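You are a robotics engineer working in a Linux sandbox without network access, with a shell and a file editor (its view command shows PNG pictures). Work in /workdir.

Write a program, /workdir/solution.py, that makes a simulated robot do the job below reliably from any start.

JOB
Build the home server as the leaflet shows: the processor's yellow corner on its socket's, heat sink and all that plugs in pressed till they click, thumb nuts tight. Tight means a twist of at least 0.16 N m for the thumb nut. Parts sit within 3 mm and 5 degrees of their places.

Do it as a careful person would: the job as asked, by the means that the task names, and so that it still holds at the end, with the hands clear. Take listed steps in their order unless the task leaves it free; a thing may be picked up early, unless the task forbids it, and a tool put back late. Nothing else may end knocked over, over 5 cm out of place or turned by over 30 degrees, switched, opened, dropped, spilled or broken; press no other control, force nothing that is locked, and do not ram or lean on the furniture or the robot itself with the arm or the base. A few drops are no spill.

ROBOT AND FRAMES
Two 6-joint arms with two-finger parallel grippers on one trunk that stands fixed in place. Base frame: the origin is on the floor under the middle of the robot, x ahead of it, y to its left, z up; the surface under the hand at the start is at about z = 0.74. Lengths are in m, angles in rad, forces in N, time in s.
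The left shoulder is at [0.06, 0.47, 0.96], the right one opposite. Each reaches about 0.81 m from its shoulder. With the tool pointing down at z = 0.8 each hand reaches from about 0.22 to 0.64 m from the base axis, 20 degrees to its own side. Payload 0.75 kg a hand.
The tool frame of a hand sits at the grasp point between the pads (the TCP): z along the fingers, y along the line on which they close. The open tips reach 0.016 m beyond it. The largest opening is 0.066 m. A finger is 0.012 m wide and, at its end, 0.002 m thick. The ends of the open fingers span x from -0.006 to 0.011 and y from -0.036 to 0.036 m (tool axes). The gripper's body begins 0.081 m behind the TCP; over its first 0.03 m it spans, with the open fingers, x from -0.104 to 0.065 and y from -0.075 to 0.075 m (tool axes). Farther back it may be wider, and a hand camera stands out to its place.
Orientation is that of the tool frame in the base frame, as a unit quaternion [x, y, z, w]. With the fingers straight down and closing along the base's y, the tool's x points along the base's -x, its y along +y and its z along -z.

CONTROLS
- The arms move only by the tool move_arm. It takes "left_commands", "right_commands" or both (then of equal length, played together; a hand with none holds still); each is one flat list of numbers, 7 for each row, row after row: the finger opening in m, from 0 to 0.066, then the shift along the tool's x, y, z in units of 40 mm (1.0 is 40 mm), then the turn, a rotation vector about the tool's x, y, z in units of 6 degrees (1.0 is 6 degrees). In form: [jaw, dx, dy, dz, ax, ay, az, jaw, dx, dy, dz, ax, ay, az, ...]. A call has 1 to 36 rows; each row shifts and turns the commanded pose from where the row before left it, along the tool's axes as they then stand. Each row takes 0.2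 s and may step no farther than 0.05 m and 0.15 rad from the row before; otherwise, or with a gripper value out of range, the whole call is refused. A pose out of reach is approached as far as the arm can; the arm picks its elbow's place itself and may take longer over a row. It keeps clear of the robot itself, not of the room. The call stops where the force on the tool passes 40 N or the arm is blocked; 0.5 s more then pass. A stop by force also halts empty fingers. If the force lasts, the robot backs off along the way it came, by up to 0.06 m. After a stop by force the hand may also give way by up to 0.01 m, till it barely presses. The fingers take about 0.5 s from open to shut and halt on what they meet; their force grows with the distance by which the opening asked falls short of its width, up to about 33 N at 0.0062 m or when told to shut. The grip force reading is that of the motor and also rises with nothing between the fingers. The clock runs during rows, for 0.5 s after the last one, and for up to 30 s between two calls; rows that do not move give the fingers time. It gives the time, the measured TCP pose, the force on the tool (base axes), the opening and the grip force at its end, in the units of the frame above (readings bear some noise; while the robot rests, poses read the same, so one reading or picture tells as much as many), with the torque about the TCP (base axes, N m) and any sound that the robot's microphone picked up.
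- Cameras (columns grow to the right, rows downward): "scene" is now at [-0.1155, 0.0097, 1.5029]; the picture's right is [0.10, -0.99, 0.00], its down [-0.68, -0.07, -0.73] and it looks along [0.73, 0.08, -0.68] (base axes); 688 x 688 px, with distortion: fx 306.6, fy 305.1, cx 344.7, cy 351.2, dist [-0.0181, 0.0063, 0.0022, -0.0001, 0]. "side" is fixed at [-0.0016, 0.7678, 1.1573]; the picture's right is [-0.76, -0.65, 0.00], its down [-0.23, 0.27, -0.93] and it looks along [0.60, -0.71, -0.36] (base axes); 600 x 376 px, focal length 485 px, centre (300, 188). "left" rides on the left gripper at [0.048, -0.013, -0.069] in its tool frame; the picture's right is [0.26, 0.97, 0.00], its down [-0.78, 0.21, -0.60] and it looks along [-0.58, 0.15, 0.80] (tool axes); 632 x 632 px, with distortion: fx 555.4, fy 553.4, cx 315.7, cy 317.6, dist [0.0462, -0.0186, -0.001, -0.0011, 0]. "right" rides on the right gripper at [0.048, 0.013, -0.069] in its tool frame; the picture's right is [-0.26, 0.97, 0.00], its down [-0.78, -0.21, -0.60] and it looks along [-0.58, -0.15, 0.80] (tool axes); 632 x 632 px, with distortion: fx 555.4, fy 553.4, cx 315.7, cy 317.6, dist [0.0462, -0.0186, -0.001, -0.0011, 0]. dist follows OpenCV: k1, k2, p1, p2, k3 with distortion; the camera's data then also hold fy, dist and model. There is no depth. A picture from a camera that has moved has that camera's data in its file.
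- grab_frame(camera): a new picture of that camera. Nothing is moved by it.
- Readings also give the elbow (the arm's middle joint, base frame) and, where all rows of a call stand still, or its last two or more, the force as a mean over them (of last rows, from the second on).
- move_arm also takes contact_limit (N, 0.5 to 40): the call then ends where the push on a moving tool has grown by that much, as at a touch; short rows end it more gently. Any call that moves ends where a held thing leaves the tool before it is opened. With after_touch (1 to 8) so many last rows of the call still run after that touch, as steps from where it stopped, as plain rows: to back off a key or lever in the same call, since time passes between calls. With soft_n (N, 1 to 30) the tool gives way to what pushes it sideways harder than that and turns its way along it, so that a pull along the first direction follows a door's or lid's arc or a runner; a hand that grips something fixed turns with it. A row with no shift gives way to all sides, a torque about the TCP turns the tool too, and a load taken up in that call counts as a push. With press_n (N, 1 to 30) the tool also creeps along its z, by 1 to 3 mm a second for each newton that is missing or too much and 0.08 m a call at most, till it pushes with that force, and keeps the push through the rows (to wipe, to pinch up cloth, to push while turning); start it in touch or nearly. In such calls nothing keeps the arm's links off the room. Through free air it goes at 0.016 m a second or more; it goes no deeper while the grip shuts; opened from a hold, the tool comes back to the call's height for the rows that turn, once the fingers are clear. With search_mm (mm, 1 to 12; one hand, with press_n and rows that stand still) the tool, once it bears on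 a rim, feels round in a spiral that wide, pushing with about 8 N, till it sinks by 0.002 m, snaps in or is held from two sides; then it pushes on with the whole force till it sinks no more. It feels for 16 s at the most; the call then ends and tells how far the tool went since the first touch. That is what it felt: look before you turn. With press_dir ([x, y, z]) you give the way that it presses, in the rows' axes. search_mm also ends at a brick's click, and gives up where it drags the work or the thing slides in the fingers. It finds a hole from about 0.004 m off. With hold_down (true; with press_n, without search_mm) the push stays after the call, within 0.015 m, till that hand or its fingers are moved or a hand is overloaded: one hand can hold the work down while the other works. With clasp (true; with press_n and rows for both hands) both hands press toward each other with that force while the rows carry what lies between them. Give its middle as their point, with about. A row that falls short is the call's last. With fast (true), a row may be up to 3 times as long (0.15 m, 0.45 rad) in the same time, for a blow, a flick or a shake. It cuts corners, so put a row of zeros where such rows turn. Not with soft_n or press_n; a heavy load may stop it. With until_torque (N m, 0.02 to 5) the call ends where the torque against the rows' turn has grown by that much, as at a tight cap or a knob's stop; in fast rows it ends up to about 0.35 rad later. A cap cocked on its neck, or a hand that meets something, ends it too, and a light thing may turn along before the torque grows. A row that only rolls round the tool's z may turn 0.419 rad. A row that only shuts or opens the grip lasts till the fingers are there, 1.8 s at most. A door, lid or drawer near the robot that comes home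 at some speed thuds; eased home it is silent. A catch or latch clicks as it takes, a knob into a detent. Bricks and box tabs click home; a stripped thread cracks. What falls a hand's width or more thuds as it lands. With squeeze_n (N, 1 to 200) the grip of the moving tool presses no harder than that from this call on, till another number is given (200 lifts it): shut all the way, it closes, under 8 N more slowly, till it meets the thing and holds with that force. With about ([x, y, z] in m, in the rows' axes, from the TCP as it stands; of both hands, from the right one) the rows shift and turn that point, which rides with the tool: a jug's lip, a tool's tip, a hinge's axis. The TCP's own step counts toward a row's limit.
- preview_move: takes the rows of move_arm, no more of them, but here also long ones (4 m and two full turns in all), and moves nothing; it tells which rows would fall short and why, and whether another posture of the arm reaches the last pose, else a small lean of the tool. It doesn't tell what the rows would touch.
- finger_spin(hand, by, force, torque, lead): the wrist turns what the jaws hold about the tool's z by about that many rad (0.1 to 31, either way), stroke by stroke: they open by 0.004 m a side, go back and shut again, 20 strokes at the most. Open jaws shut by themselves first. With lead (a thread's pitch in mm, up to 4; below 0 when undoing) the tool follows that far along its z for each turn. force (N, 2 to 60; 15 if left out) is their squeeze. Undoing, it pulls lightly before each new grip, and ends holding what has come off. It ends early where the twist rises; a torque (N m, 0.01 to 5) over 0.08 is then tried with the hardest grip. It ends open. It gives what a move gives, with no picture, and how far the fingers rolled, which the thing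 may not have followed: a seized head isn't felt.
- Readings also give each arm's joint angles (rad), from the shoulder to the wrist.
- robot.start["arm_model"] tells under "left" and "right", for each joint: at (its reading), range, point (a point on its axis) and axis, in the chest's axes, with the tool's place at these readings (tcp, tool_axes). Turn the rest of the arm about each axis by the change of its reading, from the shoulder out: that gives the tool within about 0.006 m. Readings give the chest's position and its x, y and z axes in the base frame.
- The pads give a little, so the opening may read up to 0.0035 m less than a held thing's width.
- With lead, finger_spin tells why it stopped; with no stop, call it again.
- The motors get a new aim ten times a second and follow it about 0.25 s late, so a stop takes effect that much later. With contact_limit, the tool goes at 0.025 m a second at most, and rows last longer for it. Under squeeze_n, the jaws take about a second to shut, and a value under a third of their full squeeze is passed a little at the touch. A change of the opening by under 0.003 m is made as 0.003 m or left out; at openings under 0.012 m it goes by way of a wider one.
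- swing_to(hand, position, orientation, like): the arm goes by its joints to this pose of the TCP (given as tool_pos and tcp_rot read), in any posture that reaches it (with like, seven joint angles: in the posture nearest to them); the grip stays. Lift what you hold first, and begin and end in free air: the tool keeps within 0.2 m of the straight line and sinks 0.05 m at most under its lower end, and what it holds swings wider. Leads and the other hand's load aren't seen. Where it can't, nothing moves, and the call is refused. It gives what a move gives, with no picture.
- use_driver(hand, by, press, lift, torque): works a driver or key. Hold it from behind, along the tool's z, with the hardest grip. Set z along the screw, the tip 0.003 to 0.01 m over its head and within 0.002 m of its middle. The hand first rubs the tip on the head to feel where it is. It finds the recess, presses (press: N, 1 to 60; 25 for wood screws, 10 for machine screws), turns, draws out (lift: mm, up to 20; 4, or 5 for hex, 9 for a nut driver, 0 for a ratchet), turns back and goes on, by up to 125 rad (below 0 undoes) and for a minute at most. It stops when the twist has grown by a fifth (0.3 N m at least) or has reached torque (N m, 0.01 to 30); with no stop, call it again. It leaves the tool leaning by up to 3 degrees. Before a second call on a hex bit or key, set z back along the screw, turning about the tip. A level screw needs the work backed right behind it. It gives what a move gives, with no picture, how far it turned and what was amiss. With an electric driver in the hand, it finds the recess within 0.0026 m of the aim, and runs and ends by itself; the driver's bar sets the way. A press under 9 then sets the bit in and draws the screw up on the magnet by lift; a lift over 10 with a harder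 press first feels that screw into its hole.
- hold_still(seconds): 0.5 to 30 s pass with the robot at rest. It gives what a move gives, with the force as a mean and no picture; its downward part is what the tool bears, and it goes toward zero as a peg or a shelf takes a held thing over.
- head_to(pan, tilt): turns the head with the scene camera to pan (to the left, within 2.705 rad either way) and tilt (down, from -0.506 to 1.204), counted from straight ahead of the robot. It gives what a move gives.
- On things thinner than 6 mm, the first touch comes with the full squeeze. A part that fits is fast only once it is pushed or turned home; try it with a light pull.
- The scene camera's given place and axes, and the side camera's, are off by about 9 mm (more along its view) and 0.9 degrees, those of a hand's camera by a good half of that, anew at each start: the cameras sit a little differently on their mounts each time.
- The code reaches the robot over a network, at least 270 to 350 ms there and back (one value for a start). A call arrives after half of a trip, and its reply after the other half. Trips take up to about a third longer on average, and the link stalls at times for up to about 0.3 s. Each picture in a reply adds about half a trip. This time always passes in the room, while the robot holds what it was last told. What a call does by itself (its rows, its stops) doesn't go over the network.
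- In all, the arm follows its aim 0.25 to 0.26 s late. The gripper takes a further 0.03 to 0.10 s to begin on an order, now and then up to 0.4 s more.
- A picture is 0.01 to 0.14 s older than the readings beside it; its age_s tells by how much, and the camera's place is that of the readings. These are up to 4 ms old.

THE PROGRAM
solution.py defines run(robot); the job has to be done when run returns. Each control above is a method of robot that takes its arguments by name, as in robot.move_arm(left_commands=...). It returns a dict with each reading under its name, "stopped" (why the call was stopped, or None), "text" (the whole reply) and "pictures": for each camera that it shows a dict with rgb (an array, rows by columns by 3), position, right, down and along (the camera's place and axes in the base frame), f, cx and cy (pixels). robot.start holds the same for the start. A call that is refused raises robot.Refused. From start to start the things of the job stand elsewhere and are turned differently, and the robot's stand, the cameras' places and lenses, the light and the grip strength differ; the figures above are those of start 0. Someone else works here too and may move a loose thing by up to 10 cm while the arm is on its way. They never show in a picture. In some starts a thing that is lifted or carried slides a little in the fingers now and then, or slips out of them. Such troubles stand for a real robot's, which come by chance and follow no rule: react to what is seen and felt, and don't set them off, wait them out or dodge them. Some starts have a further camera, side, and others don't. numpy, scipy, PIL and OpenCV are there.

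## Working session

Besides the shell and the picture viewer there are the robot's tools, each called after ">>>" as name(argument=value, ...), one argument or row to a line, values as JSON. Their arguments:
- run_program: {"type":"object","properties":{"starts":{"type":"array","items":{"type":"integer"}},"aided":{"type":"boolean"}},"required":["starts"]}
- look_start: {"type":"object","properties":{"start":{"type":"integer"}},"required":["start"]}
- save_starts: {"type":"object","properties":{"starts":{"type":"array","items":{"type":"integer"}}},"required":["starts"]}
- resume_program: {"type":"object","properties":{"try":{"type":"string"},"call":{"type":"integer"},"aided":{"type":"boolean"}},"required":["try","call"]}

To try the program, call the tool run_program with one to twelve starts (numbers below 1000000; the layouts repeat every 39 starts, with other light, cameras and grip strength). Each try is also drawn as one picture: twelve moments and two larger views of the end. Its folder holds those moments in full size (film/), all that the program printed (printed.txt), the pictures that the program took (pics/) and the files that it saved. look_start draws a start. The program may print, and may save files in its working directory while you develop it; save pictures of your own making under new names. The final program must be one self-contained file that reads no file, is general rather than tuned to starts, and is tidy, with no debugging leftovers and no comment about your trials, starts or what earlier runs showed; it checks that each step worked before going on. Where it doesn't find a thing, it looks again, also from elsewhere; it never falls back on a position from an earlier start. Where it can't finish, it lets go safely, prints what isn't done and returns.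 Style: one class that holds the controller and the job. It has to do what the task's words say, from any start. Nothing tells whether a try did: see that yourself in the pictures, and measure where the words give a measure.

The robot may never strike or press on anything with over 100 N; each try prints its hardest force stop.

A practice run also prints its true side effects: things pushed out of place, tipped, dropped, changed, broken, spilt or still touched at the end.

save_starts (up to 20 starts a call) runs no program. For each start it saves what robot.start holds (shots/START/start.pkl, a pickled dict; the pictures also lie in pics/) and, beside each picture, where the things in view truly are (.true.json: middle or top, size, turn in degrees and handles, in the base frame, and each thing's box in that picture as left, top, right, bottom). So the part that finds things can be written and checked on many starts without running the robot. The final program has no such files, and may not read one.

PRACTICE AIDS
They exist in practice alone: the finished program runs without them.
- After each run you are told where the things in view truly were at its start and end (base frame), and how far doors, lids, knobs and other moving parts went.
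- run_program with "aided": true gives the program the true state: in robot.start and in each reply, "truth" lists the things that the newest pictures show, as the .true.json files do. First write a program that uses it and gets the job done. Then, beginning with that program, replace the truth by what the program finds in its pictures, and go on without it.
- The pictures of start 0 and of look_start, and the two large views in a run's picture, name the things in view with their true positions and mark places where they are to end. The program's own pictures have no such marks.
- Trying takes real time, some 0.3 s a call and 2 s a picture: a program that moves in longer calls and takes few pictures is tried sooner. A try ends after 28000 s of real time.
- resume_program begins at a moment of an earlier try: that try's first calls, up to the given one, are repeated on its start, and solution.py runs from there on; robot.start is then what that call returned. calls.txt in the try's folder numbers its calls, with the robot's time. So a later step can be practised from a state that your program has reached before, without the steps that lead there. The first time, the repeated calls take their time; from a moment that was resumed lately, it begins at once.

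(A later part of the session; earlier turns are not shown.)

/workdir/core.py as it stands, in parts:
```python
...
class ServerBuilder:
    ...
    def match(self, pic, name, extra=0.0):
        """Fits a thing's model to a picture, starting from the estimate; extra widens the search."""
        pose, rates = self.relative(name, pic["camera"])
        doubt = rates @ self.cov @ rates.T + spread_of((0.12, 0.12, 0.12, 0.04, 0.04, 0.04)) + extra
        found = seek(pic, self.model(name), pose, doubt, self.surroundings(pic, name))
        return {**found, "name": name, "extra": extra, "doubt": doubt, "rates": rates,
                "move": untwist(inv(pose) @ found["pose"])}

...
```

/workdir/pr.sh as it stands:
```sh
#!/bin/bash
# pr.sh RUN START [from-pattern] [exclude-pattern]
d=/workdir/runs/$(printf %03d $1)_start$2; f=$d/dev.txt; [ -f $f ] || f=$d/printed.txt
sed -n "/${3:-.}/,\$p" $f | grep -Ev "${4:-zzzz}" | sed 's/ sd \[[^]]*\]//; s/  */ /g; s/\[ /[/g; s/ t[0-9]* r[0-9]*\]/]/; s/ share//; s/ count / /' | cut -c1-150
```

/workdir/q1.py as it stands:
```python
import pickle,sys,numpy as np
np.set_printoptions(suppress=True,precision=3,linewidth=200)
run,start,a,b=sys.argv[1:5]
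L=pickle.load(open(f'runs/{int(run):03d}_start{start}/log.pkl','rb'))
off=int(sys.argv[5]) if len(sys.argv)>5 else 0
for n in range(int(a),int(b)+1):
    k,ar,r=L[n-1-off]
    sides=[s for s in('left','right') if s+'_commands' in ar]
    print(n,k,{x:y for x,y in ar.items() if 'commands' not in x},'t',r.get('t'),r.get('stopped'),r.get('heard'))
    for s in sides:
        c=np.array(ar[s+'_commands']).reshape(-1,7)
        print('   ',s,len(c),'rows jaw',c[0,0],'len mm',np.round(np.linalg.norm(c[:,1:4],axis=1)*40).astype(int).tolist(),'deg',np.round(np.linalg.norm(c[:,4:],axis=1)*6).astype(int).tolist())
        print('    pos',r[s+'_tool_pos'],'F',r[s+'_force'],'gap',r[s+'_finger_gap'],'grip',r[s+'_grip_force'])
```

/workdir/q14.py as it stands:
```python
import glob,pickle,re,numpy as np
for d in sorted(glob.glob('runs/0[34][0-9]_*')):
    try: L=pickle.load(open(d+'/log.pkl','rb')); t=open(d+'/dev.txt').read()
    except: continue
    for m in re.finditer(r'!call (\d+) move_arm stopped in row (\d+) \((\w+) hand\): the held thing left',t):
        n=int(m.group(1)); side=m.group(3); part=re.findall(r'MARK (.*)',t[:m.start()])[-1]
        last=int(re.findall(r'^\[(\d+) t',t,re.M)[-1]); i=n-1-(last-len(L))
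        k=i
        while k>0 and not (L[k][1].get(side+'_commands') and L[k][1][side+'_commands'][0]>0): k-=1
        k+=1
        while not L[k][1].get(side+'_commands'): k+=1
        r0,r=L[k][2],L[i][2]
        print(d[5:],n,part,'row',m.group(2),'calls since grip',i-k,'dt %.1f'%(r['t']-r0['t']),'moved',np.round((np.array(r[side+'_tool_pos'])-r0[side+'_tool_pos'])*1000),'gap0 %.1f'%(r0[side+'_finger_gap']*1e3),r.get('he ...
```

>>> run_program(
  starts=[234,235,236,237,238,239,240,241,242,245,248,250],
)

```text
start 234: the program ran to its end; ended at 2050 s after 862 calls; force stops 0; side effects: none; picture: runs/045_start234/film.png
truly, at the start (base frame, m): server chassis middle [0.502, 0.087, 0.81], turned -87.0 degrees; processor middle [0.5, 0.27, 0.758], turned -90.0 degrees; spacer tube middle [0.597, -0.11, 0.803], turned -93.0 degrees; spacer tube middle [0.594, -0.17, 0.803], turned -93.0 degrees; spacer tube middle [0.591, -0.23, 0.803], turned -93.0 degrees; spacer tube middle [0.589, -0.29, 0.803], turned -93.0 degrees; clear cover middle [0.445, -0.193, 0.771], turned -93.0 degrees; heat sink middle [0.4, 0.425, 0.759], turned -90.0 degrees; memory module middle [0.5, 0.45, 0.762], turned -90.0 degrees; memory module middle [0.5, 0.41, 0.762], turned -90.0 degrees; boot stick middle [0.595, 0.27, 0.765], turned -90.0 degrees; network card middle [0.5, 0.37, 0.775], turned -90.0 degrees; controller card middle [0.5, 0.33, 0.777], turned -90.0 degrees; red drive middle [0.595, 0.37, 0.797], turned -90.0 degrees; yellow drive middle [0.595, 0.45, 0.797], turned -90.0 degrees; blue drive middle [0.595, 0.33, 0.797], turned -90.0 degrees
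truly, at the end (base frame, m): server chassis middle [0.398, 0.01, 0.81], turned -90.0 degrees; processor middle [0.357, 0.062, 0.763], turned -90.0 degrees; spacer tube middle [0.479, 0.113, 0.807], turned -45.0 degrees; spacer tube middle [0.48, -0.091, 0.807], turned -118.0 degrees; spacer tube middle [0.315, 0.112, 0.807], turned 73.0 degrees; spacer tube middle [0.316, -0.092, 0.807], turned -18.0 degrees; clear cover middle [0.398, 0.01, 0.879], turned -90.0 degrees; heat sink middle [0.357, 0.062, 0.781], turned -90.0 degrees; memory module middle [0.358, 0.002, 0.774], turned -90.0 degrees; memory module middle [0.358, -0.025, 0.774], turned -90.0 degrees; boot stick middle [0.438, 0.086, 0.777], turned -89.0 degrees; network card middle [0.358, -0.054, 0.787], turned -90.0 degrees; controller card middle [0.439, -0.062, 0.789], turned -90.0 degrees; red drive middle [0.438, 0.055, 0.81], turned -90.0 degrees; yellow drive middle [0.438, 0.027, 0.81], turned -90.0 degrees; blue drive middle [0.439, -0.001, 0.81], turned -90.0 degrees
   !call 96 move_arm stopped in row 6 (left hand): the held thing left the tool; the commanded pose is now the measured one
Trouble: the left hand was stopped on its way
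[96 t240 r276] REGROUP heat sink
Trouble: the clear cover cannot be lined up
[658 t1413 r1399] REGROUP clear cover
   !call 736 move_arm stopped in row 8 (left hand): the held thing left the tool; the commanded pose is now the measured one
Trouble: the left hand was stopped on its way
[736 t1592 r1586] REGROUP far right thumb nut
Trouble: the far right thumb nut is not to be found
[755 t1660 r1653] REGROUP far right thumb nut
Trouble: the far right thumb nut is not to be found
[772 t1723 r1721] REGROUP far right thumb nut
Trouble: the far right thumb nut is not to be found
[789 t1797 r1806] REGROUP far right thumb nut
Trouble: the far right thumb nut is not to be found
[802 t1840 r1844] REGROUP far right thumb nut
Trouble: the far right thumb nut is not to be found
[815 t1883 r1878] REGROUP far right thumb nut
Trouble: the far right thumb nut is not to be found
[832 t1956 r1948] REGROUP far right thumb nut
Trouble: the far right thumb nut is not to be found
[845 t1998 r1981] REGROUP far right thumb nut
Trouble: the far right thumb nut is not to be found
Stopped: the far right thumb nut could not be fitted. Not done: far right thumb nut, near right thumb nut, near left thumb nut, far left thumb nut.
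[862 t2050 r2025] end {'move_arm': 958, 'grab_frame': 251} cpu 425

start 235: the program ran to its end; ended at 2269 s after 980 calls; force stops 0; side effects: none; picture: runs/045_start235/film.png
truly, at the start (base frame, m): server chassis middle [0.458, -0.068, 0.81], turned -90.0 degrees; processor middle [0.444, 0.131, 0.758], turned -92.0 degrees; spacer tube middle [0.542, -0.27, 0.803], turned -90.0 degrees; spacer tube middle [0.542, -0.33, 0.803], turned -90.0 degrees; spacer tube middle [0.542, -0.39, 0.803], turned -90.0 degrees; spacer tube middle [0.542, -0.45, 0.803], turned -90.0 degrees; clear cover middle [0.394, -0.359, 0.771], turned -90.0 degrees; heat sink middle [0.351, 0.29, 0.759], turned -92.0 degrees; memory module middle [0.452, 0.311, 0.762], turned -92.0 degrees; memory module middle [0.45, 0.271, 0.762], turned -92.0 degrees; boot stick middle [0.539, 0.127, 0.765], turned -92.0 degrees; network card middle [0.449, 0.231, 0.775], turned -92.0 degrees; controller card middle [0.447, 0.191, 0.777], turned -92.0 degrees; red drive middle [0.544, 0.227, 0.797], turned -92.0 degrees; yellow drive middle [0.547, 0.307, 0.797], turned -92.0 degrees; blue drive middle [0.542, 0.187, 0.797], turned -92.0 degrees
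truly, at the end (base frame, m): server chassis middle [0.362, -0.064, 0.81], turned -92.0 degrees; processor middle [0.323, -0.011, 0.763], turned -92.0 degrees; spacer tube middle [0.447, 0.035, 0.807], turned -5.0 degrees; spacer tube middle [0.44, -0.169, 0.807], turned -109.0 degrees; spacer tube middle [0.283, 0.04, 0.807], turned 80.0 degrees; spacer tube middle [0.276, -0.164, 0.807], turned -1.0 degrees; clear cover middle [0.362, -0.065, 0.879], turned -92.0 degrees; heat sink middle [0.324, -0.011, 0.781], turned -92.0 degrees; memory module middle [0.321, -0.071, 0.774], turned -92.0 degrees; memory module middle [0.321, -0.098, 0.774], turned -92.0 degrees; boot stick middle [0.405, 0.01, 0.777], turned -92.0 degrees; network card middle [0.32, -0.127, 0.787], turned -92.0 degrees; controller card middle [0.4, -0.138, 0.789], turned -92.0 degrees; red drive middle [0.404, -0.021, 0.81], turned -92.0 degrees; yellow drive middle [0.404, -0.049, 0.81], turned -92.0 degrees; blue drive middle [0.403, -0.077, 0.81], turned -92.0 degrees
   !call 923 move_arm stopped in row 4 (right hand): the arm was blocked; the commanded pose is now the measured one
The server is built.
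[980 t2269 r2168] end {'move_arm': 1399, 'grab_frame': 214} cpu 238

start 236: the program ran to its end; ended at 2230 s after 1003 calls; force stops 0; side effects: none; picture: runs/045_start236/film.png
truly, at the start (base frame, m): server chassis middle [0.475, 0.04, 0.81], turned -90.0 degrees; processor middle [0.5, 0.22, 0.758], turned -90.0 degrees; spacer tube middle [0.593, -0.151, 0.803], turned -92.0 degrees; spacer tube middle [0.591, -0.211, 0.803], turned -92.0 degrees; spacer tube middle [0.589, -0.271, 0.803], turned -92.0 degrees; spacer tube middle [0.587, -0.331, 0.803], turned -92.0 degrees; clear cover middle [0.411, -0.28, 0.771], turned -79.0 degrees; heat sink middle [0.4, 0.375, 0.759], turned -90.0 degrees; memory module middle [0.5, 0.4, 0.762], turned -90.0 degrees; memory module middle [0.5, 0.36, 0.762], turned -90.0 degrees; boot stick middle [0.595, 0.22, 0.765], turned -90.0 degrees; network card middle [0.5, 0.32, 0.775], turned -90.0 degrees; controller card middle [0.5, 0.28, 0.777], turned -90.0 degrees; red drive middle [0.595, 0.32, 0.797], turned -90.0 degrees; yellow drive middle [0.595, 0.4, 0.797], turned -90.0 degrees; blue drive middle [0.595, 0.28, 0.797], turned -90.0 degrees
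truly, at the end (base frame, m): server chassis middle [0.395, 0.025, 0.81], turned -94.0 degrees; processor middle [0.358, 0.079, 0.763], turned -94.0 degrees; spacer tube middle [0.484, 0.121, 0.807], turned -50.0 degrees; spacer tube middle [0.469, -0.083, 0.807], turned -74.0 degrees; spacer tube middle [0.321, 0.132, 0.807], turned -110.0 degrees; spacer tube middle [0.306, -0.072, 0.807], turned -21.0 degrees; clear cover middle [0.394, 0.024, 0.879], turned -94.0 degrees; heat sink middle [0.359, 0.079, 0.781], turned -94.0 degrees; memory module middle [0.355, 0.019, 0.774], turned -94.0 degrees; memory module middle [0.353, -0.008, 0.774], turned -94.0 degrees; boot stick middle [0.441, 0.098, 0.777], turned -92.0 degrees; network card middle [0.35, -0.036, 0.787], turned -94.0 degrees; controller card middle [0.431, -0.05, 0.789], turned -94.0 degrees; red drive middle [0.439, 0.067, 0.81], turned -94.0 degrees; yellow drive middle [0.437, 0.039, 0.81], turned -94.0 degrees; blue drive middle [0.435, 0.011, 0.81], turned -94.0 degrees
[35 t99 r177] HUNT 12 clear cover True [-31.4 -43.8  -0.0  -0.1  -0.2  12.6]
The server is built.
[1003 t2230 r2106] end {'move_arm': 1358, 'grab_frame': 222} cpu 221

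start 237: the program ran to its end; ended at 2355 s after 1024 calls; force stops 0; side effects: none; picture: runs/045_start237/film.png
truly, at the start (base frame, m): server chassis middle [0.501, 0.028, 0.81], turned -94.0 degrees; processor middle [0.488, 0.231, 0.758], turned -88.0 degrees; spacer tube middle [0.596, -0.161, 0.803], turned -90.0 degrees; spacer tube middle [0.596, -0.221, 0.803], turned -90.0 degrees; spacer tube middle [0.596, -0.281, 0.803], turned -90.0 degrees; spacer tube middle [0.596, -0.341, 0.803], turned -90.0 degrees; clear cover middle [0.42, -0.328, 0.771], turned 76.0 degrees; heat sink middle [0.384, 0.383, 0.759], turned -88.0 degrees; memory module middle [0.483, 0.411, 0.762], turned -88.0 degrees; memory module middle [0.484, 0.371, 0.762], turned -88.0 degrees; boot stick middle [0.583, 0.233, 0.765], turned -88.0 degrees; network card middle [0.486, 0.331, 0.775], turned -88.0 degrees; controller card middle [0.487, 0.291, 0.777], turned -88.0 degrees; red drive middle [0.58, 0.333, 0.797], turned -88.0 degrees; yellow drive middle [0.578, 0.413, 0.797], turned -88.0 degrees; blue drive middle [0.582, 0.293, 0.797], turned -88.0 degrees
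truly, at the end (base frame, m): server chassis middle [0.394, 0.02, 0.81], turned -93.0 degrees; processor middle [0.356, 0.074, 0.763], turned -93.0 degrees; spacer tube middle [0.481, 0.117, 0.807], turned -49.0 degrees; spacer tube middle [0.47, -0.086, 0.807], turned -67.0 degrees; spacer tube middle [0.317, 0.126, 0.807], turned -3.0 degrees; spacer tube middle [0.307, -0.078, 0.807], turned -21.0 degrees; clear cover middle [0.393, 0.02, 0.879], turned -93.0 degrees; heat sink middle [0.356, 0.074, 0.781], turned -93.0 degrees; memory module middle [0.354, 0.014, 0.774], turned -93.0 degrees; memory module middle [0.352, -0.013, 0.774], turned -93.0 degrees; boot stick middle [0.439, 0.094, 0.777], turned -93.0 degrees; network card middle [0.35, -0.042, 0.787], turned -93.0 degrees; controller card middle [0.431, -0.054, 0.789], turned -93.0 degrees; red drive middle [0.437, 0.063, 0.81], turned -92.0 degrees; yellow drive middle [0.436, 0.035, 0.81], turned -93.0 degrees; blue drive middle [0.434, 0.007, 0.81], turned -93.0 degrees
[35 t100 r178] HUNT 12 clear cover True [-28.0 -76.7  -0.2  -0.2  -0.3 -14.3]
Trouble: the fingers missed the far right thumb nut
[676 t1464 r1405] REGROUP far right thumb nut
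[686 t1492 r1439] HUNT 142 far right thumb nut True [28.3 25.7 -1.2 -0.1  0.1  0.0]
The server is built.
[1024 t2355 r2189] end {'move_arm': 1379, 'grab_frame': 217} cpu 246

start 238: the program ran to its end; ended at 2192 s after 959 calls; force stops 0; side effects: none; picture: runs/045_start238/film.png
truly, at the start (base frame, m): server chassis middle [0.465, 0.087, 0.81], turned -86.0 degrees; processor middle [0.442, 0.283, 0.758], turned -87.0 degrees; spacer tube middle [0.559, -0.092, 0.803], turned -90.0 degrees; spacer tube middle [0.559, -0.152, 0.803], turned -90.0 degrees; spacer tube middle [0.559, -0.212, 0.803], turned -90.0 degrees; spacer tube middle [0.559, -0.272, 0.803], turned -90.0 degrees; clear cover middle [0.411, -0.182, 0.771], turned -90.0 degrees; heat sink middle [0.333, 0.432, 0.759], turned -87.0 degrees; memory module middle [0.432, 0.463, 0.762], turned -87.0 degrees; memory module middle [0.434, 0.423, 0.762], turned -87.0 degrees; boot stick middle [0.537, 0.288, 0.765], turned -87.0 degrees; network card middle [0.436, 0.383, 0.775], turned -87.0 degrees; controller card middle [0.439, 0.343, 0.777], turned -87.0 degrees; red drive middle [0.531, 0.388, 0.797], turned -87.0 degrees; yellow drive middle [0.527, 0.468, 0.797], turned -87.0 degrees; blue drive middle [0.533, 0.348, 0.797], turned -87.0 degrees
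truly, at the end (base frame, m): server chassis middle [0.365, 0.085, 0.81], turned -89.0 degrees; processor middle [0.323, 0.136, 0.763], turned -89.0 degrees; spacer tube middle [0.444, 0.188, 0.807], turned -22.0 degrees; spacer tube middle [0.448, -0.016, 0.807], turned -23.0 degrees; spacer tube middle [0.281, 0.185, 0.807], turned -178.0 degrees; spacer tube middle [0.285, -0.019, 0.807], turned -26.0 degrees; clear cover middle [0.365, 0.084, 0.879], turned 91.0 degrees; heat sink middle [0.323, 0.136, 0.781], turned -89.0 degrees; memory module middle [0.324, 0.076, 0.774], turned -89.0 degrees; memory module middle [0.325, 0.049, 0.774], turned -89.0 degrees; boot stick middle [0.404, 0.162, 0.777], turned -89.0 degrees; network card middle [0.326, 0.02, 0.787], turned -89.0 degrees; controller card middle [0.407, 0.014, 0.789], turned -89.0 degrees; red drive middle [0.405, 0.131, 0.81], turned -89.0 degrees; yellow drive middle [0.405, 0.103, 0.81], turned -89.0 degrees; blue drive middle [0.406, 0.075, 0.81], turned -89.0 degrees
The server is built.
[959 t2191 r2096] end {'move_arm': 1358, 'grab_frame': 208} cpu 227

start 239: the program ran to its end; ended at 1266 s after 528 calls; force stops 0; side effects: none; picture: runs/045_start239/film.png
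truly, at the start (base frame, m): server chassis middle [0.483, 0.034, 0.81], turned -84.0 degrees; processor middle [0.488, 0.226, 0.758], turned -90.0 degrees; spacer tube middle [0.58, -0.156, 0.803], turned -88.0 degrees; spacer tube middle [0.582, -0.216, 0.803], turned -88.0 degrees; spacer tube middle [0.585, -0.276, 0.803], turned -88.0 degrees; spacer tube middle [0.588, -0.336, 0.803], turned -88.0 degrees; clear cover middle [0.448, -0.274, 0.771], turned -97.0 degrees; heat sink middle [0.389, 0.382, 0.759], turned -90.0 degrees; memory module middle [0.489, 0.406, 0.762], turned -90.0 degrees; memory module middle [0.489, 0.366, 0.762], turned -90.0 degrees; boot stick middle [0.583, 0.225, 0.765], turned -90.0 degrees; network card middle [0.488, 0.326, 0.775], turned -90.0 degrees; controller card middle [0.488, 0.286, 0.777], turned -90.0 degrees; red drive middle [0.583, 0.325, 0.797], turned -90.0 degrees; yellow drive middle [0.584, 0.405, 0.797], turned -90.0 degrees; blue drive middle [0.583, 0.285, 0.797], turned -90.0 degrees
truly, at the end (base frame, m): server chassis middle [0.397, 0.04, 0.81], turned -90.0 degrees; processor middle [0.357, 0.092, 0.763], turned -91.0 degrees; spacer tube middle [0.58, -0.156, 0.803], turned -88.0 degrees; spacer tube middle [0.582, -0.216, 0.803], turned -88.0 degrees; spacer tube middle [0.585, -0.276, 0.803], turned -88.0 degrees; spacer tube middle [0.588, -0.336, 0.803], turned -88.0 degrees; clear cover middle [0.448, -0.274, 0.771], turned -97.0 degrees; heat sink middle [0.357, 0.092, 0.781], turned -90.0 degrees; memory module middle [0.357, 0.032, 0.774], turned -90.0 degrees; memory module middle [0.356, 0.005, 0.774], turned -90.0 degrees; boot stick middle [0.438, 0.116, 0.777], turned -90.0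 degrees; network card middle [0.356, -0.024, 0.787], turned -90.0 degrees; controller card middle [0.437, -0.032, 0.789], turned -90.0 degrees; red drive middle [0.459, 0.089, 0.804], turned -87.0 degrees; yellow drive middle [0.438, 0.057, 0.81], turned -90.0 degrees; blue drive middle [0.438, 0.029, 0.81], turned -90.0 degrees
   !call 419 move_arm stopped in row 25 (left hand): the held thing left the tool; the commanded pose is now the measured one
   !heard 419 thud
Trouble: the left hand was stopped on its way
[419 t854 r827] REGROUP red drive
Trouble: the red drive is not to be found
[433 t894 r883] REGROUP red drive
Trouble: the red drive is not to be found
[446 t944 r960] REGROUP red drive
Trouble: the red drive is not to be found
[459 t994 r1017] REGROUP red drive
Trouble: the red drive is not to be found
[472 t1045 r1101] REGROUP red drive
Trouble: the red drive is not to be found
[485 t1099 r1177] REGROUP red drive
Trouble: the red drive is not to be found
[498 t1148 r1243] REGROUP red drive
Trouble: the red drive is not to be found
[511 t1196 r1325] REGROUP red drive
Trouble: the red drive is not to be found
Stopped: the red drive could not be fitted. Not done: red drive, far left spacer tube, near left spacer tube, far right spacer tube, near right spacer tube, clear cover, far right thumb nut, near right thumb nut, near left thumb nut, far left thumb nut.
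[528 t1266 r1411] end {'move_arm': 551, 'grab_frame': 167} cpu 308

start 240: the program ran to its end; ended at 2561 s after 1119 calls; force stops 0; side effects: none; picture: runs/045_start240/film.png
truly, at the start (base frame, m): server chassis middle [0.455, -0.075, 0.81], turned -165.0 degrees; processor middle [0.502, 0.129, 0.758], turned -86.0 degrees; spacer tube middle [0.603, -0.255, 0.803], turned -90.0 degrees; spacer tube middle [0.603, -0.315, 0.803], turned -90.0 degrees; spacer tube middle [0.603, -0.375, 0.803], turned -90.0 degrees; spacer tube middle [0.603, -0.435, 0.803], turned -90.0 degrees; clear cover middle [0.455, -0.345, 0.771], turned -90.0 degrees; heat sink middle [0.39, 0.276, 0.759], turned -86.0 degrees; memory module middle [0.488, 0.309, 0.762], turned -86.0 degrees; memory module middle [0.491, 0.269, 0.762], turned -86.0 degrees; boot stick middle [0.597, 0.137, 0.765], turned -86.0 degrees; network card middle [0.494, 0.229, 0.775], turned -86.0 degrees; controller card middle [0.497, 0.189, 0.777], turned -86.0 degrees; red drive middle [0.589, 0.236, 0.797], turned -86.0 degrees; yellow drive middle [0.583, 0.316, 0.797], turned -86.0 degrees; blue drive middle [0.592, 0.196, 0.797], turned -86.0 degrees
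truly, at the end (base frame, m): server chassis middle [0.391, -0.053, 0.81], turned -97.0 degrees; processor middle [0.358, 0.004, 0.763], turned -97.0 degrees; spacer tube middle [0.486, 0.038, 0.807], turned 27.0 degrees; spacer tube middle [0.46, -0.164, 0.807], turned -75.0 degrees; spacer tube middle [0.323, 0.058, 0.807], turned -98.0 degrees; spacer tube middle [0.297, -0.143, 0.807], turned 6.0 degrees; clear cover middle [0.391, -0.053, 0.879], turned 83.0 degrees; heat sink middle [0.358, 0.004, 0.781], turned -97.0 degrees; memory module middle [0.351, -0.056, 0.774], turned -97.0 degrees; memory module middle [0.347, -0.082, 0.774], turned -97.0 degrees; boot stick middle [0.442, 0.017, 0.777], turned -97.0 degrees; network card middle [0.344, -0.111, 0.787], turned -97.0 degrees; controller card middle [0.423, -0.129, 0.789], turned -97.0 degrees; red drive middle [0.438, -0.013, 0.81], turned -97.0 degrees; yellow drive middle [0.434, -0.041, 0.81], turned -98.0 degrees; blue drive middle [0.431, -0.069, 0.81], turned -97.0 degrees
   !call 178 move_arm stopped in row 6 (left hand): the held thing left the tool; the commanded pose is now the measured one
Trouble: the left hand was stopped on its way
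[178 t404 r414] REGROUP heat sink
   !call 704 move_arm stopped in row 3 (right hand): the arm was blocked; the commanded pose is now the measured one
   !call 1090 move_arm stopped in row 3 (right hand): the arm was blocked; the commanded pose is now the measured one
The server is built.
[1119 t2560 r2289] end {'move_arm': 1523, 'grab_frame': 227} cpu 245

start 241: the program ran to its end; ended at 2118 s after 919 calls; force stops 0; side effects: none; picture: runs/045_start241/film.png
truly, at the start (base frame, m): server chassis middle [0.443, 0.079, 0.81], turned -78.0 degrees; processor middle [0.429, 0.278, 0.758], turned -91.0 degrees; spacer tube middle [0.551, -0.117, 0.803], turned -88.0 degrees; spacer tube middle [0.553, -0.177, 0.803], turned -88.0 degrees; spacer tube middle [0.554, -0.237, 0.803], turned -88.0 degrees; spacer tube middle [0.556, -0.297, 0.803], turned -88.0 degrees; clear cover middle [0.405, -0.211, 0.771], turned -88.0 degrees; heat sink middle [0.331, 0.435, 0.759], turned -91.0 degrees; memory module middle [0.431, 0.458, 0.762], turned -91.0 degrees; memory module middle [0.431, 0.418, 0.762], turned -91.0 degrees; boot stick middle [0.524, 0.277, 0.765], turned -91.0 degrees; network card middle [0.43, 0.378, 0.775], turned -91.0 degrees; controller card middle [0.429, 0.338, 0.777], turned -91.0 degrees; red drive middle [0.525, 0.377, 0.797], turned -91.0 degrees; yellow drive middle [0.526, 0.457, 0.797], turned -91.0 degrees; blue drive middle [0.524, 0.337, 0.797], turned -91.0 degrees
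truly, at the end (base frame, m): server chassis middle [0.367, 0.039, 0.81], turned -91.0 degrees; processor middle [0.328, 0.092, 0.763], turned -91.0 degrees; spacer tube middle [0.451, 0.14, 0.807], turned 2.0 degrees; spacer tube middle [0.448, -0.064, 0.807], turned -19.0 degrees; spacer tube middle [0.287, 0.143, 0.807], turned 0.0 degrees; spacer tube middle [0.284, -0.062, 0.807], turned -19.0 degrees; clear cover middle [0.367, 0.039, 0.879], turned -91.0 degrees; heat sink middle [0.328, 0.092, 0.781], turned -90.0 degrees; memory module middle [0.327, 0.032, 0.774], turned -91.0 degrees; memory module middle [0.327, 0.005, 0.774], turned -91.0 degrees; boot stick middle [0.409, 0.114, 0.777], turned -91.0 degrees; network card middle [0.326, -0.024, 0.787], turned -91.0 degrees; controller card middle [0.407, -0.034, 0.789], turned -91.0 degrees; red drive middle [0.409, 0.083, 0.81], turned -91.0 degrees; yellow drive middle [0.409, 0.055, 0.81], turned -91.0 degrees; blue drive middle [0.408, 0.028, 0.81], turned -91.0 degrees
The server is built.
[919 t2118 r2087] end {'move_arm': 1364, 'grab_frame': 200} cpu 211

start 242: the program ran to its end; ended at 1829 s after 817 calls; force stops 0; side effects: none; picture: runs/045_start242/film.png
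truly, at the start (base frame, m): server chassis middle [0.435, 0.032, 0.81], turned -85.0 degrees; processor middle [0.502, 0.23, 0.758], turned -85.0 degrees; spacer tube middle [0.593, -0.152, 0.803], turned -89.0 degrees; spacer tube middle [0.595, -0.212, 0.803], turned -89.0 degrees; spacer tube middle [0.596, -0.272, 0.803], turned -89.0 degrees; spacer tube middle [0.598, -0.332, 0.803], turned -89.0 degrees; clear cover middle [0.447, -0.246, 0.771], turned -89.0 degrees; heat sink middle [0.387, 0.375, 0.759], turned -85.0 degrees; memory module middle [0.484, 0.409, 0.762], turned -85.0 degrees; memory module middle [0.488, 0.37, 0.762], turned -85.0 degrees; boot stick middle [0.596, 0.239, 0.765], turned -85.0 degrees; network card middle [0.492, 0.33, 0.775], turned -85.0 degrees; controller card middle [0.496, 0.29, 0.777], turned -85.0 degrees; red drive middle [0.587, 0.339, 0.797], turned -85.0 degrees; yellow drive middle [0.579, 0.418, 0.797], turned -85.0 degrees; blue drive middle [0.59, 0.299, 0.797], turned -85.0 degrees
truly, at the end (base frame, m): server chassis middle [0.393, 0.026, 0.81], turned -96.0 degrees; processor middle [0.359, 0.082, 0.763], turned -96.0 degrees; spacer tube middle [0.486, 0.118, 0.807], turned -1.0 degrees; spacer tube middle [0.464, -0.085, 0.807], turned -68.0 degrees; spacer tube middle [0.323, 0.137, 0.807], turned 11.0 degrees; spacer tube middle [0.301, -0.066, 0.807], turned -24.0 degrees; clear cover middle [0.393, 0.026, 0.879], turned -96.0 degrees; heat sink middle [0.359, 0.082, 0.781], turned -96.0 degrees; memory module middle [0.353, 0.023, 0.774], turned -96.0 degrees; memory module middle [0.35, -0.004, 0.774], turned -96.0 degrees; boot stick middle [0.442, 0.097, 0.777], turned -96.0 degrees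; network card middle [0.346, -0.033, 0.787], turned -96.0 degrees; controller card middle [0.426, -0.05, 0.789], turned -96.0 degrees; red drive middle [0.439, 0.067, 0.81], turned -96.0 degrees; yellow drive middle [0.436, 0.039, 0.81], turned -96.0 degrees; blue drive middle [0.433, 0.011, 0.81], turned -96.0 degrees
   !heard 689 thud
Trouble: the far right thumb nut is not on its post
[707 t1496 r1426] REGROUP far right thumb nut
Trouble: the far right thumb nut is not to be found
[723 t1544 r1481] REGROUP far right thumb nut
Trouble: the far right thumb nut is not to be found
[736 t1585 r1521] REGROUP far right thumb nut
Trouble: the far right thumb nut is not to be found
[749 t1626 r1557] REGROUP far right thumb nut
Trouble: the far right thumb nut is not to be found
[762 t1665 r1592] REGROUP far right thumb nut
Trouble: the far right thumb nut is not to be found
[775 t1702 r1626] REGROUP far right thumb nut
Trouble: the far right thumb nut is not to be found
[788 t1738 r1658] REGROUP far right thumb nut
Trouble: the far right thumb nut is not to be found
[801 t1780 r1704] REGROUP far right thumb nut
Trouble: the far right thumb nut is not to be found
Stopped: the far right thumb nut could not be fitted. Not done: far right thumb nut, near right thumb nut, near left thumb nut, far left thumb nut.
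[817 t1829 r1746] end {'move_arm': 892, 'grab_frame': 218} cpu 298

start 245: the program ran to its end; ended at 1973 s after 855 calls; force stops 0; side effects: none; picture: runs/045_start245/film.png
truly, at the start (base frame, m): server chassis middle [0.499, -0.02, 0.81], turned -174.0 degrees; processor middle [0.5, 0.17, 0.758], turned -90.0 degrees; spacer tube middle [0.603, -0.196, 0.803], turned -91.0 degrees; spacer tube middle [0.602, -0.255, 0.803], turned -91.0 degrees; spacer tube middle [0.602, -0.315, 0.803], turned -91.0 degrees; spacer tube middle [0.601, -0.375, 0.803], turned -91.0 degrees; clear cover middle [0.454, -0.284, 0.771], turned -91.0 degrees; heat sink middle [0.4, 0.325, 0.759], turned -90.0 degrees; memory module middle [0.5, 0.35, 0.762], turned -90.0 degrees; memory module middle [0.5, 0.31, 0.762], turned -90.0 degrees; boot stick middle [0.595, 0.17, 0.765], turned -90.0 degrees; network card middle [0.5, 0.27, 0.775], turned -90.0 degrees; controller card middle [0.5, 0.23, 0.777], turned -90.0 degrees; red drive middle [0.595, 0.27, 0.797], turned -90.0 degrees; yellow drive middle [0.595, 0.35, 0.797], turned -90.0 degrees; blue drive middle [0.595, 0.23, 0.797], turned -90.0 degrees
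truly, at the end (base frame, m): server chassis middle [0.397, -0.006, 0.81], turned -94.0 degrees; processor middle [0.36, 0.049, 0.763], turned -94.0 degrees; spacer tube middle [0.486, 0.09, 0.807], turned -2.0 degrees; spacer tube middle [0.473, -0.113, 0.807], turned -44.0 degrees; spacer tube middle [0.322, 0.101, 0.807], turned 11.0 degrees; spacer tube middle [0.308, -0.102, 0.807], turned -23.0 degrees; clear cover middle [0.398, -0.006, 0.879], turned 86.0 degrees; heat sink middle [0.361, 0.048, 0.781], turned -94.0 degrees; memory module middle [0.356, -0.012, 0.774], turned -94.0 degrees; memory module middle [0.355, -0.039, 0.774], turned -94.0 degrees; boot stick middle [0.443, 0.067, 0.777], turned -93.0 degrees; network card middle [0.353, -0.067, 0.787], turned -93.0 degrees; controller card middle [0.433, -0.081, 0.789], turned -93.0 degrees; red drive middle [0.441, 0.036, 0.81], turned -94.0 degrees; yellow drive middle [0.439, 0.008, 0.81], turned -94.0 degrees; blue drive middle [0.437, -0.02, 0.809], turned -94.0 degrees
   !heard 417 pop
   !call 667 move_arm stopped in row 2 (right hand): the arm was blocked; the commanded pose is now the measured one
   !heard 724 thud
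   !call 732 move_arm stopped in row 9 (right hand): the held thing left the tool; the commanded pose is now the measured one
Trouble: the far right thumb nut is not on its post
[740 t1614 r1512] REGROUP far right thumb nut
Trouble: the far right thumb nut is not to be found
[756 t1665 r1560] REGROUP far right thumb nut
Trouble: the far right thumb nut is not to be found
[770 t1708 r1599] REGROUP far right thumb nut
Trouble: the far right thumb nut is not to be found
[783 t1746 r1630] REGROUP far right thumb nut
Trouble: the far right thumb nut is not to be found
[797 t1785 r1667] REGROUP far right thumb nut
Trouble: the far right thumb nut is not to be found
[810 t1829 r1712] REGROUP far right thumb nut
Trouble: the far right thumb nut is not to be found
[824 t1874 r1763] REGROUP far right thumb nut
Trouble: the far right thumb nut is not to be found
[838 t1919 r1802] REGROUP far right thumb nut
Trouble: the far right thumb nut is not to be found
Stopped: the far right thumb nut could not be fitted. Not done: far right thumb nut, near right thumb nut, near left thumb nut, far left thumb nut.
[855 t1973 r1843] end {'move_arm': 958, 'grab_frame': 214} cpu 317

start 248: the program ran to its end; ended at 2352 s after 1010 calls; force stops 0; side effects: none; picture: runs/045_start248/film.png
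truly, at the start (base frame, m): server chassis middle [0.432, -0.067, 0.81], turned -85.0 degrees; processor middle [0.426, 0.121, 0.758], turned -91.0 degrees; spacer tube middle [0.555, -0.27, 0.803], turned -94.0 degrees; spacer tube middle [0.551, -0.33, 0.803], turned -94.0 degrees; spacer tube middle [0.547, -0.39, 0.803], turned -94.0 degrees; spacer tube middle [0.543, -0.45, 0.803], turned -94.0 degrees; clear cover middle [0.374, -0.416, 0.771], turned -90.0 degrees; heat sink middle [0.329, 0.278, 0.759], turned -91.0 degrees; memory module middle [0.429, 0.301, 0.762], turned -91.0 degrees; memory module middle [0.429, 0.261, 0.762], turned -91.0 degrees; boot stick middle [0.521, 0.12, 0.765], turned -91.0 degrees; network card middle [0.428, 0.221, 0.775], turned -91.0 degrees; controller card middle [0.427, 0.181, 0.777], turned -91.0 degrees; red drive middle [0.523, 0.22, 0.797], turned -91.0 degrees; yellow drive middle [0.524, 0.3, 0.797], turned -91.0 degrees; blue drive middle [0.522, 0.18, 0.797], turned -91.0 degrees
truly, at the end (base frame, m): server chassis middle [0.367, -0.051, 0.81], turned -96.0 degrees; processor middle [0.332, 0.005, 0.763], turned -96.0 degrees; spacer tube middle [0.459, 0.042, 0.807], turned 39.0 degrees; spacer tube middle [0.439, -0.161, 0.807], turned -110.0 degrees; spacer tube middle [0.296, 0.059, 0.807], turned -4.0 degrees; spacer tube middle [0.276, -0.144, 0.807], turned -24.0 degrees; clear cover middle [0.366, -0.052, 0.879], turned -96.0 degrees; heat sink middle [0.333, 0.005, 0.781], turned -96.0 degrees; memory module middle [0.327, -0.055, 0.774], turned -96.0 degrees; memory module middle [0.324, -0.082, 0.774], turned -96.0 degrees; boot stick middle [0.416, 0.021, 0.777], turned -95.0 degrees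; network card middle [0.321, -0.111, 0.787], turned -96.0 degrees; controller card middle [0.401, -0.127, 0.789], turned -95.0 degrees; red drive middle [0.413, -0.01, 0.81], turned -95.0 degrees; yellow drive middle [0.41, -0.038, 0.81], turned -96.0 degrees; blue drive middle [0.407, -0.066, 0.81], turned -96.0 degrees
[35 t113 r217] HUNT 12 clear cover True [-26.7 -65.5  -0.3   0.0  -0.4   4.1]
Trouble: the boot stick does not go in
[320 t688 r744] REGROUP boot stick
   !call 982 move_arm stopped in row 3 (right hand): the arm was blocked; the commanded pose is now the measured one
The server is built.
[1010 t2352 r2245] end {'move_arm': 1438, 'grab_frame': 220} cpu 246

start 250: the program ran to its end; ended at 2332 s after 1042 calls; force stops 0; side effects: none; picture: runs/045_start250/film.png
truly, at the start (base frame, m): server chassis middle [0.46, -0.017, 0.81], turned -97.0 degrees; processor middle [0.45, 0.17, 0.758], turned -90.0 degrees; spacer tube middle [0.526, -0.214, 0.803], turned -92.0 degrees; spacer tube middle [0.524, -0.274, 0.803], turned -92.0 degrees; spacer tube middle [0.522, -0.334, 0.803], turned -92.0 degrees; spacer tube middle [0.521, -0.394, 0.803], turned -92.0 degrees; clear cover middle [0.333, -0.318, 0.771], turned -104.0 degrees; heat sink middle [0.35, 0.325, 0.759], turned -90.0 degrees; memory module middle [0.45, 0.35, 0.762], turned -90.0 degrees; memory module middle [0.45, 0.31, 0.762], turned -90.0 degrees; boot stick middle [0.545, 0.17, 0.765], turned -90.0 degrees; network card middle [0.45, 0.27, 0.775], turned -90.0 degrees; controller card middle [0.45, 0.23, 0.777], turned -90.0 degrees; red drive middle [0.545, 0.27, 0.797], turned -90.0 degrees; yellow drive middle [0.545, 0.35, 0.797], turned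 -90.0 degrees; blue drive middle [0.545, 0.23, 0.797], turned -90.0 degrees
truly, at the end (base frame, m): server chassis middle [0.363, 0.012, 0.81], turned -94.0 degrees; processor middle [0.327, 0.067, 0.763], turned -94.0 degrees; spacer tube middle [0.453, 0.107, 0.807], turned -42.0 degrees; spacer tube middle [0.437, -0.096, 0.807], turned -123.0 degrees; spacer tube middle [0.289, 0.119, 0.807], turned 80.0 degrees; spacer tube middle [0.274, -0.084, 0.807], turned -3.0 degrees; clear cover middle [0.362, 0.011, 0.879], turned 86.0 degrees; heat sink middle [0.327, 0.067, 0.781], turned -94.0 degrees; memory module middle [0.323, 0.007, 0.774], turned -94.0 degrees; memory module middle [0.321, -0.02, 0.774], turned -94.0 degrees; boot stick middle [0.41, 0.085, 0.777], turned -93.0 degrees; network card middle [0.318, -0.049, 0.787], turned -94.0 degrees; controller card middle [0.399, -0.063, 0.79], turned -94.0 degrees; red drive middle [0.407, 0.054, 0.81], turned -94.0 degrees; yellow drive middle [0.405, 0.026, 0.81], turned -94.0 degrees; blue drive middle [0.403, -0.002, 0.81], turned -94.0 degrees
[35 t108 r195] HUNT 12 clear cover True [-42.6 -18.6  -0.1  -0.2  -0.2 -12.2]
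Trouble: the processor does not sit in its place
[116 t268 r328] REGROUP processor
Trouble: the processor does not sit in its place
[146 t332 r392] REGROUP processor
Trouble: the controller card has not clicked
[316 t678 r716] REGROUP controller card
   !call 887 move_arm stopped in row 12 (right hand): the held thing left the tool; the commanded pose is now the measured one
   !call 927 move_arm stopped in row 6 (left hand): the held thing left the tool; the commanded pose is now the measured one
Trouble: the left hand was stopped on its way
[927 t1975 r1850] REGROUP near right thumb nut
   !call 945 move_arm stopped in row 7 (left hand): the held thing left the tool; the commanded pose is now the measured one
Trouble: the left hand was stopped on its way
[945 t2025 r1894] REGROUP near right thumb nut
Trouble: the near right thumb nut is not to be found
[959 t2065 r1926] REGROUP near right thumb nut
Trouble: the near right thumb nut is not to be found
[972 t2106 r1967] REGROUP near right thumb nut
Trouble: the near right thumb nut is not to be found
[985 t2147 r2005] REGROUP near right thumb nut
Trouble: the near right thumb nut is not to be found
[998 t2189 r2042] REGROUP near right thumb nut
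Trouble: the near right thumb nut is not to be found
[1011 t2236 r2084] REGROUP near right thumb nut
Trouble: the near right thumb nut is not to be found
[1024 t2278 r2115] REGROUP near right thumb nut
Trouble: the near right thumb nut is not to be found
Stopped: the near right thumb nut could not be fitted. Not done: near right thumb nut, near left thumb nut, far left thumb nut.
[1042 t2332 r2150] end {'move_arm': 1160, 'grab_frame': 266} cpu 376
```

```bash
cd /workdir; python3 q14.py | tail -9; cat > w.sh <<'E'
#!/bin/bash
# w.sh RUN START a b [exclude]
./pr.sh $1 $2 . "${5:-zzzz}" | awk -v a=$3 -v b=$4 '{ if (match($0,/^\[[0-9]+\]/)) { n=substr($0,2,RLENGTH-2)+0; if (n>b) exit; f=(n>=a) } if (f) print }' | cut -c1-140
E
chmod +x w.sh; echo; ./w.sh 45 242 668 707 "haul"; echo; ./w.sh 45 245 706 733 "haul"
```

```text
043_start212 814 screw near right thumb nut row 34 calls since grip 0 dt 0.0 moved [0. 0. 0.] gap0 0.0 None
045_start234 96 install heat sink row 6 calls since grip 1 dt 3.0 moved [ 1.  1. 28.] gap0 49.5 None
045_start234 736 install far right thumb nut row 8 calls since grip 2 dt 7.0 moved [  0.   1. 120.] gap0 23.4 None
045_start239 419 install red drive row 25 calls since grip 2 dt 8.9 moved [-128. -229.  170.] gap0 6.1 thud
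045_start240 178 install heat sink row 6 calls since grip 1 dt 2.7 moved [-2. -2. 28.] gap0 49.6 None
045_start245 732 screw far right thumb nut row 9 calls since grip 0 dt 0.0 moved [0. 0. 0.] gap0 0.0 None
045_start250 887 screw far right thumb nut row 12 calls since grip 0 dt 0.0 moved [0. 0. 0.] gap0 0.0 None
045_start250 927 install near right thumb nut row 6 calls since grip 1 dt 2.7 moved [ 0.  0. 28.] gap0 23.1 None
045_start250 945 install near right thumb nut row 7 calls since grip 2 dt 6.0 moved [ -1.   0. 107.] gap0 23.5 None

[669] pic 137 right chassis 0.46 135 move [-0.2 -0.1 0.3 -0.0 0.0 0.0]
[669] pic 137 right far right thumb nut 0.86 54 move [0.4 -1.0 0.1 0.2 0.1 0.0]
[669] pic 137 right far right thumb nut 0.83 52 move [0.5 -1.1 -0.1 0.3 0.1 0.0]
[669] pic 137 right far right thumb nut 0.83 52 move [0.5 -1.1 -0.2 0.4 0.2 0.0]
[673] settle 4 [2.4 3.0 -16.1 0.8 -2.1 -0.2] -> [-0.1 0.9 0.8 -0.3 -0.5 -0.1]
[674] pic 138 right chassis 0.56 111 move [-0.2 -0.1 0.1 -0.0 0.0 -0.0]
[674] pic 138 right far right thumb nut 0.84 53 move [0.0 -0.0 -0.1 0.1 -0.0 -0.0]
[674] pic 138 right far right thumb nut 0.82 52 move [0.1 -0.1 -0.2 0.3 0.1 -0.0]
[674] pic 138 right far right thumb nut 0.84 54 move [0.1 -0.2 -0.3 0.2 -0.0 -0.0]
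[676] settle 2 [-0.1 1.5 -1.7 -0.2 -0.7 -0.1] -> [0.0 0.0 -0.9 -0.6 -0.6 0.1]
[677] bear [0. 0. 0.] F [15.8 15.9 2.1] [0.7 -0.9 10.4 -0.3 -0.9 -0.1] gap 22.8
[678] bear [-0. -0. -4.] F [6.5 6. -0.1] [0.1 0.5 10.2 0.1 -0.8 -0.1] gap 22.8
[679] bear [2. 0. -4.] F [13.6 13.5 1.9] [0.2 0.1 6.7 -0.3 -0.8 -0.1] gap 22.8
[680] bear [1.5 0. -3. ] F [0.7 -0.1 -2.5] [0.0 0.4 6.8 -0.7 -0.9 -0.3] gap 22.8
[682] MARK screw far right thumb nut
[683] roll jaw 37 to -2.80 q6 -2.782 Mz -0.12 gap 36.9 
[686] settle 3 [-0.6 -0.1 -4.5 -1.9 1.1 -0.0] -> [0.3 -0.2 0.9 -1.0 -0.2 0.1]
[688] roll jaw 0 to 2.80 q6 2.791 Mz 0.08 gap 23.2 
 !heard 689 thud
[689] roll jaw 37 to -2.80 q6 -2.786 Mz -0.08 gap 36.9 
[692] settle 3 [2.0 0.0 -0.6 -0.4 -0.6 0.0] -> [-0.5 -0.7 -0.1 -0.4 -0.0 0.2]
[694] roll jaw 0 to 2.80 q6 2.789 Mz 0.20 gap 5.3 
[696] pic 139 left chassis 0.79 127 move [1.8 -0.7 0.1 -0.0 -0.0 -1.0]
[698] settle 2 [-2.0 -4.2 0.6 -0.1 -0.2 -0.0] -> [-0.5 0.4 0.4 1.2 -0.6 0.2]
[699] roll jaw 37 to -0.54 q6 -0.524 Mz -0.08 gap 37.2 
[704] settle 5 [1.7 4.7 -2.3 1.3 -0.8 0.0] -> [1.5 0.5 0.6 -0.1 -0.3 0.1]
[706] roll jaw 37 to -0.34 q6 -0.347 Mz 0.12 gap 37.2 
[707] roll jaw 0 to 0.00 q6 -0.009 Mz 0.20 gap 5.3 
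Trouble: the far right thumb nut is not on its post
[707] REGROUP far right thumb nut
[707] MARK regroup

[710] pic 136 left chassis 0.76 122 move [0.3 0.3 -0.3 -0.1 0.0 0.3]
[711] pic 137 right chassis 0.57 158 move [-1.5 1.6 0.4 0.1 0.1 0.0]
[711] pic 137 right far right thumb nut 0.71 46 move [-0.7 -1.2 -0.6 -0.2 0.1 -0.0]
[711] pic 137 right far right thumb nut 0.66 43 move [-1.1 -1.2 -1.2 -0.1 0.4 -0.0]
[711] pic 137 right far right thumb nut 0.68 45 move [-1.1 -1.2 -1.3 -0.1 0.4 -0.0]
[714] settle 3 [5.0 2.6 -18.4 0.3 -1.1 0.3] -> [0.6 -0.4 -0.7 -0.4 -0.2 -0.1]
[715] pic 138 right chassis 0.56 122 move [-0.3 -0.0 0.2 0.0 0.0 -0.0]
[715] pic 138 right far right thumb nut 0.72 47 move [-0.1 -0.2 -0.1 0.0 -0.0 0.0]
[715] pic 138 right far right thumb nut 0.76 49 move [-0.3 -0.2 -0.5 0.0 -0.0 0.0]
[715] pic 138 right far right thumb nut 0.76 49 move [-0.3 -0.2 -0.5 0.0 -0.0 0.0]
[718] settle 3 [1.5 -0.1 -3.7 -0.3 -0.4 -0.2] -> [0.2 0.3 1.4 -0.4 0.1 -0.2]
[719] bear [0. 0. 0.] F [9.2 7.4 0.8] [-2.3 0.6 11.5 0.0 1.0 0.2] gap 22.8
[720] bear [-0. -0. -4.] F [10.8 8.5 0.7] [-0.5 0.2 9.4 -0.1 0.7 0.2] gap 22.8
[721] bear [2. 0. -4.] F [-2.1 -2.1 -2.3] [0.1 0.5 7.1 -0.1 0.7 -0.2] gap 22.8
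[722] bear [1.5 0. -3. ] F [1.5 1.3 -1.5] [0.2 0.4 6.6 -0.2 0.9 -0.3] gap 22.8
 !heard 724 thud
[724] MARK screw far right thumb nut
[725] roll jaw 37 to -2.80 q6 -2.784 Mz -0.12 gap 36.7 
[730] settle 5 [-5.4 -2.1 -12.0 -1.0 1.0 -0.0] -> [0.1 1.1 -0.9 -0.0 -0.3 0.4]
 !call 732 move_arm stopped in row 9 (right hand): the held thing left the tool; the commanded pose is now the measured one
[732] roll jaw 0 to 2.80 q6 -0.010 Mz -0.07 gap 0.0 stop
```

```bash
cd /workdir && grep GRIP runs/045_start245/dev.txt | tail -3 | cut -c1-120; python3 q1.py 45 245 719 726 | cut -c1-170; echo; grep GRIP runs/045_start242/dev.txt | tail -2 | cut -c1-120; python3 q1.py 45 242 679 689 | cut -c1-170 | grep -v "rows jaw"; cat q11.py
```

```text
[676 t1481 r1412] GRIP left far right thumb nut merit 0.94 [ 0.0  0.0 19.0] tilt 0
[677 t1486 r1417] GRIP left far right thumb nut merit 0.94 [ 0.0  0.0 19.0] tilt 0
[696 t1528 r1446] GRIP right far right thumb nut merit 0.94 [ 0.0  0.0 19.0] tilt 0
719 move_arm {} t 1572.8 None None
    right 4 rows jaw 0.0 len mm [3, 3, 0, 0] deg [0, 0, 0, 0]
    pos [0.4732, -0.1115, 0.9047] F [8.6, 6.3, 1.2] gap 0.0228 grip 33.4
720 move_arm {} t 1574.3 None None
    right 3 rows jaw 0.0 len mm [3, 0, 0] deg [1, 0, 0]
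    pos [0.472, -0.1127, 0.9026] F [11.4, 9.4, 0.2] gap 0.0228 grip 33.5
721 move_arm {} t 1578.4 None None
    right 16 rows jaw 0.0 len mm [10, 11, 11, 5, 11, 11, 5, 11, 11, 5, 11, 11, 5, 10, 0, 0] deg [1, 1, 1, 1, 1, 1, 1, 1, 1, 1, 1, 1, 1, 1, 0, 0]
    pos [0.4719, -0.1134, 0.9003] F [-4.8, -5.7, -3.5] gap 0.0228 grip 33.1
722 move_arm {} t 1582.5 None None
    right 16 rows jaw 0.0 len mm [8, 8, 8, 3, 8, 8, 3, 8, 8, 3, 8, 8, 3, 8, 0, 0] deg [1, 1, 1, 1, 1, 1, 1, 1, 1, 1, 1, 1, 1, 1, 0, 0]
    pos [0.4718, -0.1135, 0.8998] F [0.6, 0.3, -1.8] gap 0.0228 grip 33.0
723 move_arm {} t 1583.9 None None
    right 2 rows jaw 0.0 len mm [5, 0] deg [1, 0]
    pos [0.4736, -0.1118, 0.9042] F [-6.2, -6.4, -1.2] gap 0.0228 grip 33.0
724 move_arm {} t 1585.6 None thud
    right 1 rows jaw 0.0318 len mm [0] deg [0]
    pos [0.4734, -0.1115, 0.9037] F [4.0, 3.1, 1.5] gap 0.032 grip 0.0
725 move_arm {} t 1588.7 None None
    right 8 rows jaw 0.037 len mm [0, 0, 0, 0, 0, 0, 0, 0] deg [0, 21, 21, 21, 21, 21, 21, 21]
    pos [0.4752, -0.1107, 0.9041] F [7.0, 6.4, 1.7] gap 0.0367 grip 0.0
726 move_arm {} t 1590.4 None None
    right 4 rows jaw 0.037 len mm [7, 7, 0, 0] deg [1, 1, 0, 0]
    pos [0.4716, -0.1119, 0.8939] F [-14.3, -13.4, -1.4] gap 0.0367 grip 0.0

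[624 t1331 r1286] GRIP left far right thumb nut merit 0.90 [ 0.0  0.0 19.0] tilt 0
[643 t1376 r1325] GRIP right far right thumb nut merit 0.83 [ 0.0  0.0 19.0] tilt 0
679 move_arm {} t 1443.8 None None
    pos [0.4658, -0.0813, 0.8945] F [14.1, 13.7, 2.0] gap 0.0228 grip 31.8
680 move_arm {} t 1447.8 None None
    pos [0.4654, -0.0816, 0.8946] F [3.4, 1.1, -1.8] gap 0.0228 grip 32.6
681 move_arm {} t 1449.1 None None
    pos [0.4654, -0.0816, 0.8947] F [-6.4, -7.7, -3.7] gap 0.0228 grip 32.4
682 move_arm {} t 1450.3 None None
    pos [0.4658, -0.0799, 0.8949] F [11.5, 11.0, 1.1] gap 0.0319 grip 0.0
683 move_arm {} t 1452.9 None None
    pos [0.466, -0.081, 0.8949] F [8.6, 8.3, -0.2] gap 0.0369 grip 0.0
684 move_arm {} t 1454.4 None None
    pos [0.4652, -0.0808, 0.8921] F [-12.8, -13.1, -0.9] gap 0.0369 grip 0.1
685 move_arm {} t 1455.8 None None
    pos [0.466, -0.0799, 0.8919] F [-2.4, -3.8, 1.9] gap 0.0369 grip 0.1
686 move_arm {} t 1457.2 None None
    pos [0.4651, -0.0809, 0.8894] F [-14.9, -15.6, -1.6] gap 0.0369 grip 0.1
687 move_arm {} t 1458.3 None None
    pos [0.4649, -0.081, 0.8895] F [-8.1, -7.7, -1.2] gap 0.0369 grip 0.0
688 move_arm {'until_torque': 0.15} t 1462.3 None None
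    pos [0.4652, -0.0798, 0.8936] F [-7.1, -6.5, 0.0] gap 0.0232 grip 31.5
689 move_arm {} t 1466.3 None thud
    pos [0.4635, -0.0812, 0.8909] F [-13.1, -12.7, -2.7] gap 0.0369 grip 0.1
import sys,glob,re
for d in sorted(glob.glob('runs/03[89]_*')+glob.glob('runs/04*')):
    try: L=open(d+'/dev.txt').read().split('\n')
    except: continue
    for i,l in enumerate(L):
        if 'MARK screw' in l:
            j=i; out=[]
            while j>0 and 'GRIP' not in L[j]:
                j-=1
                if ' bear ' in L[j]:
                    m=re.findall(r'\[([^\[\]]*)\]',L[j]); f=[float(x) for x in m[1].split()]; v=[float(x) for x in m[3].split()]
                    out.append('%.0f/%.0f:(%.1f %.1f %.1f)'%(f[0],f[2],*v[:3]))
            print(d[5:],l.split('screw ')[1][:10],' '.join(out[::-1]))
```

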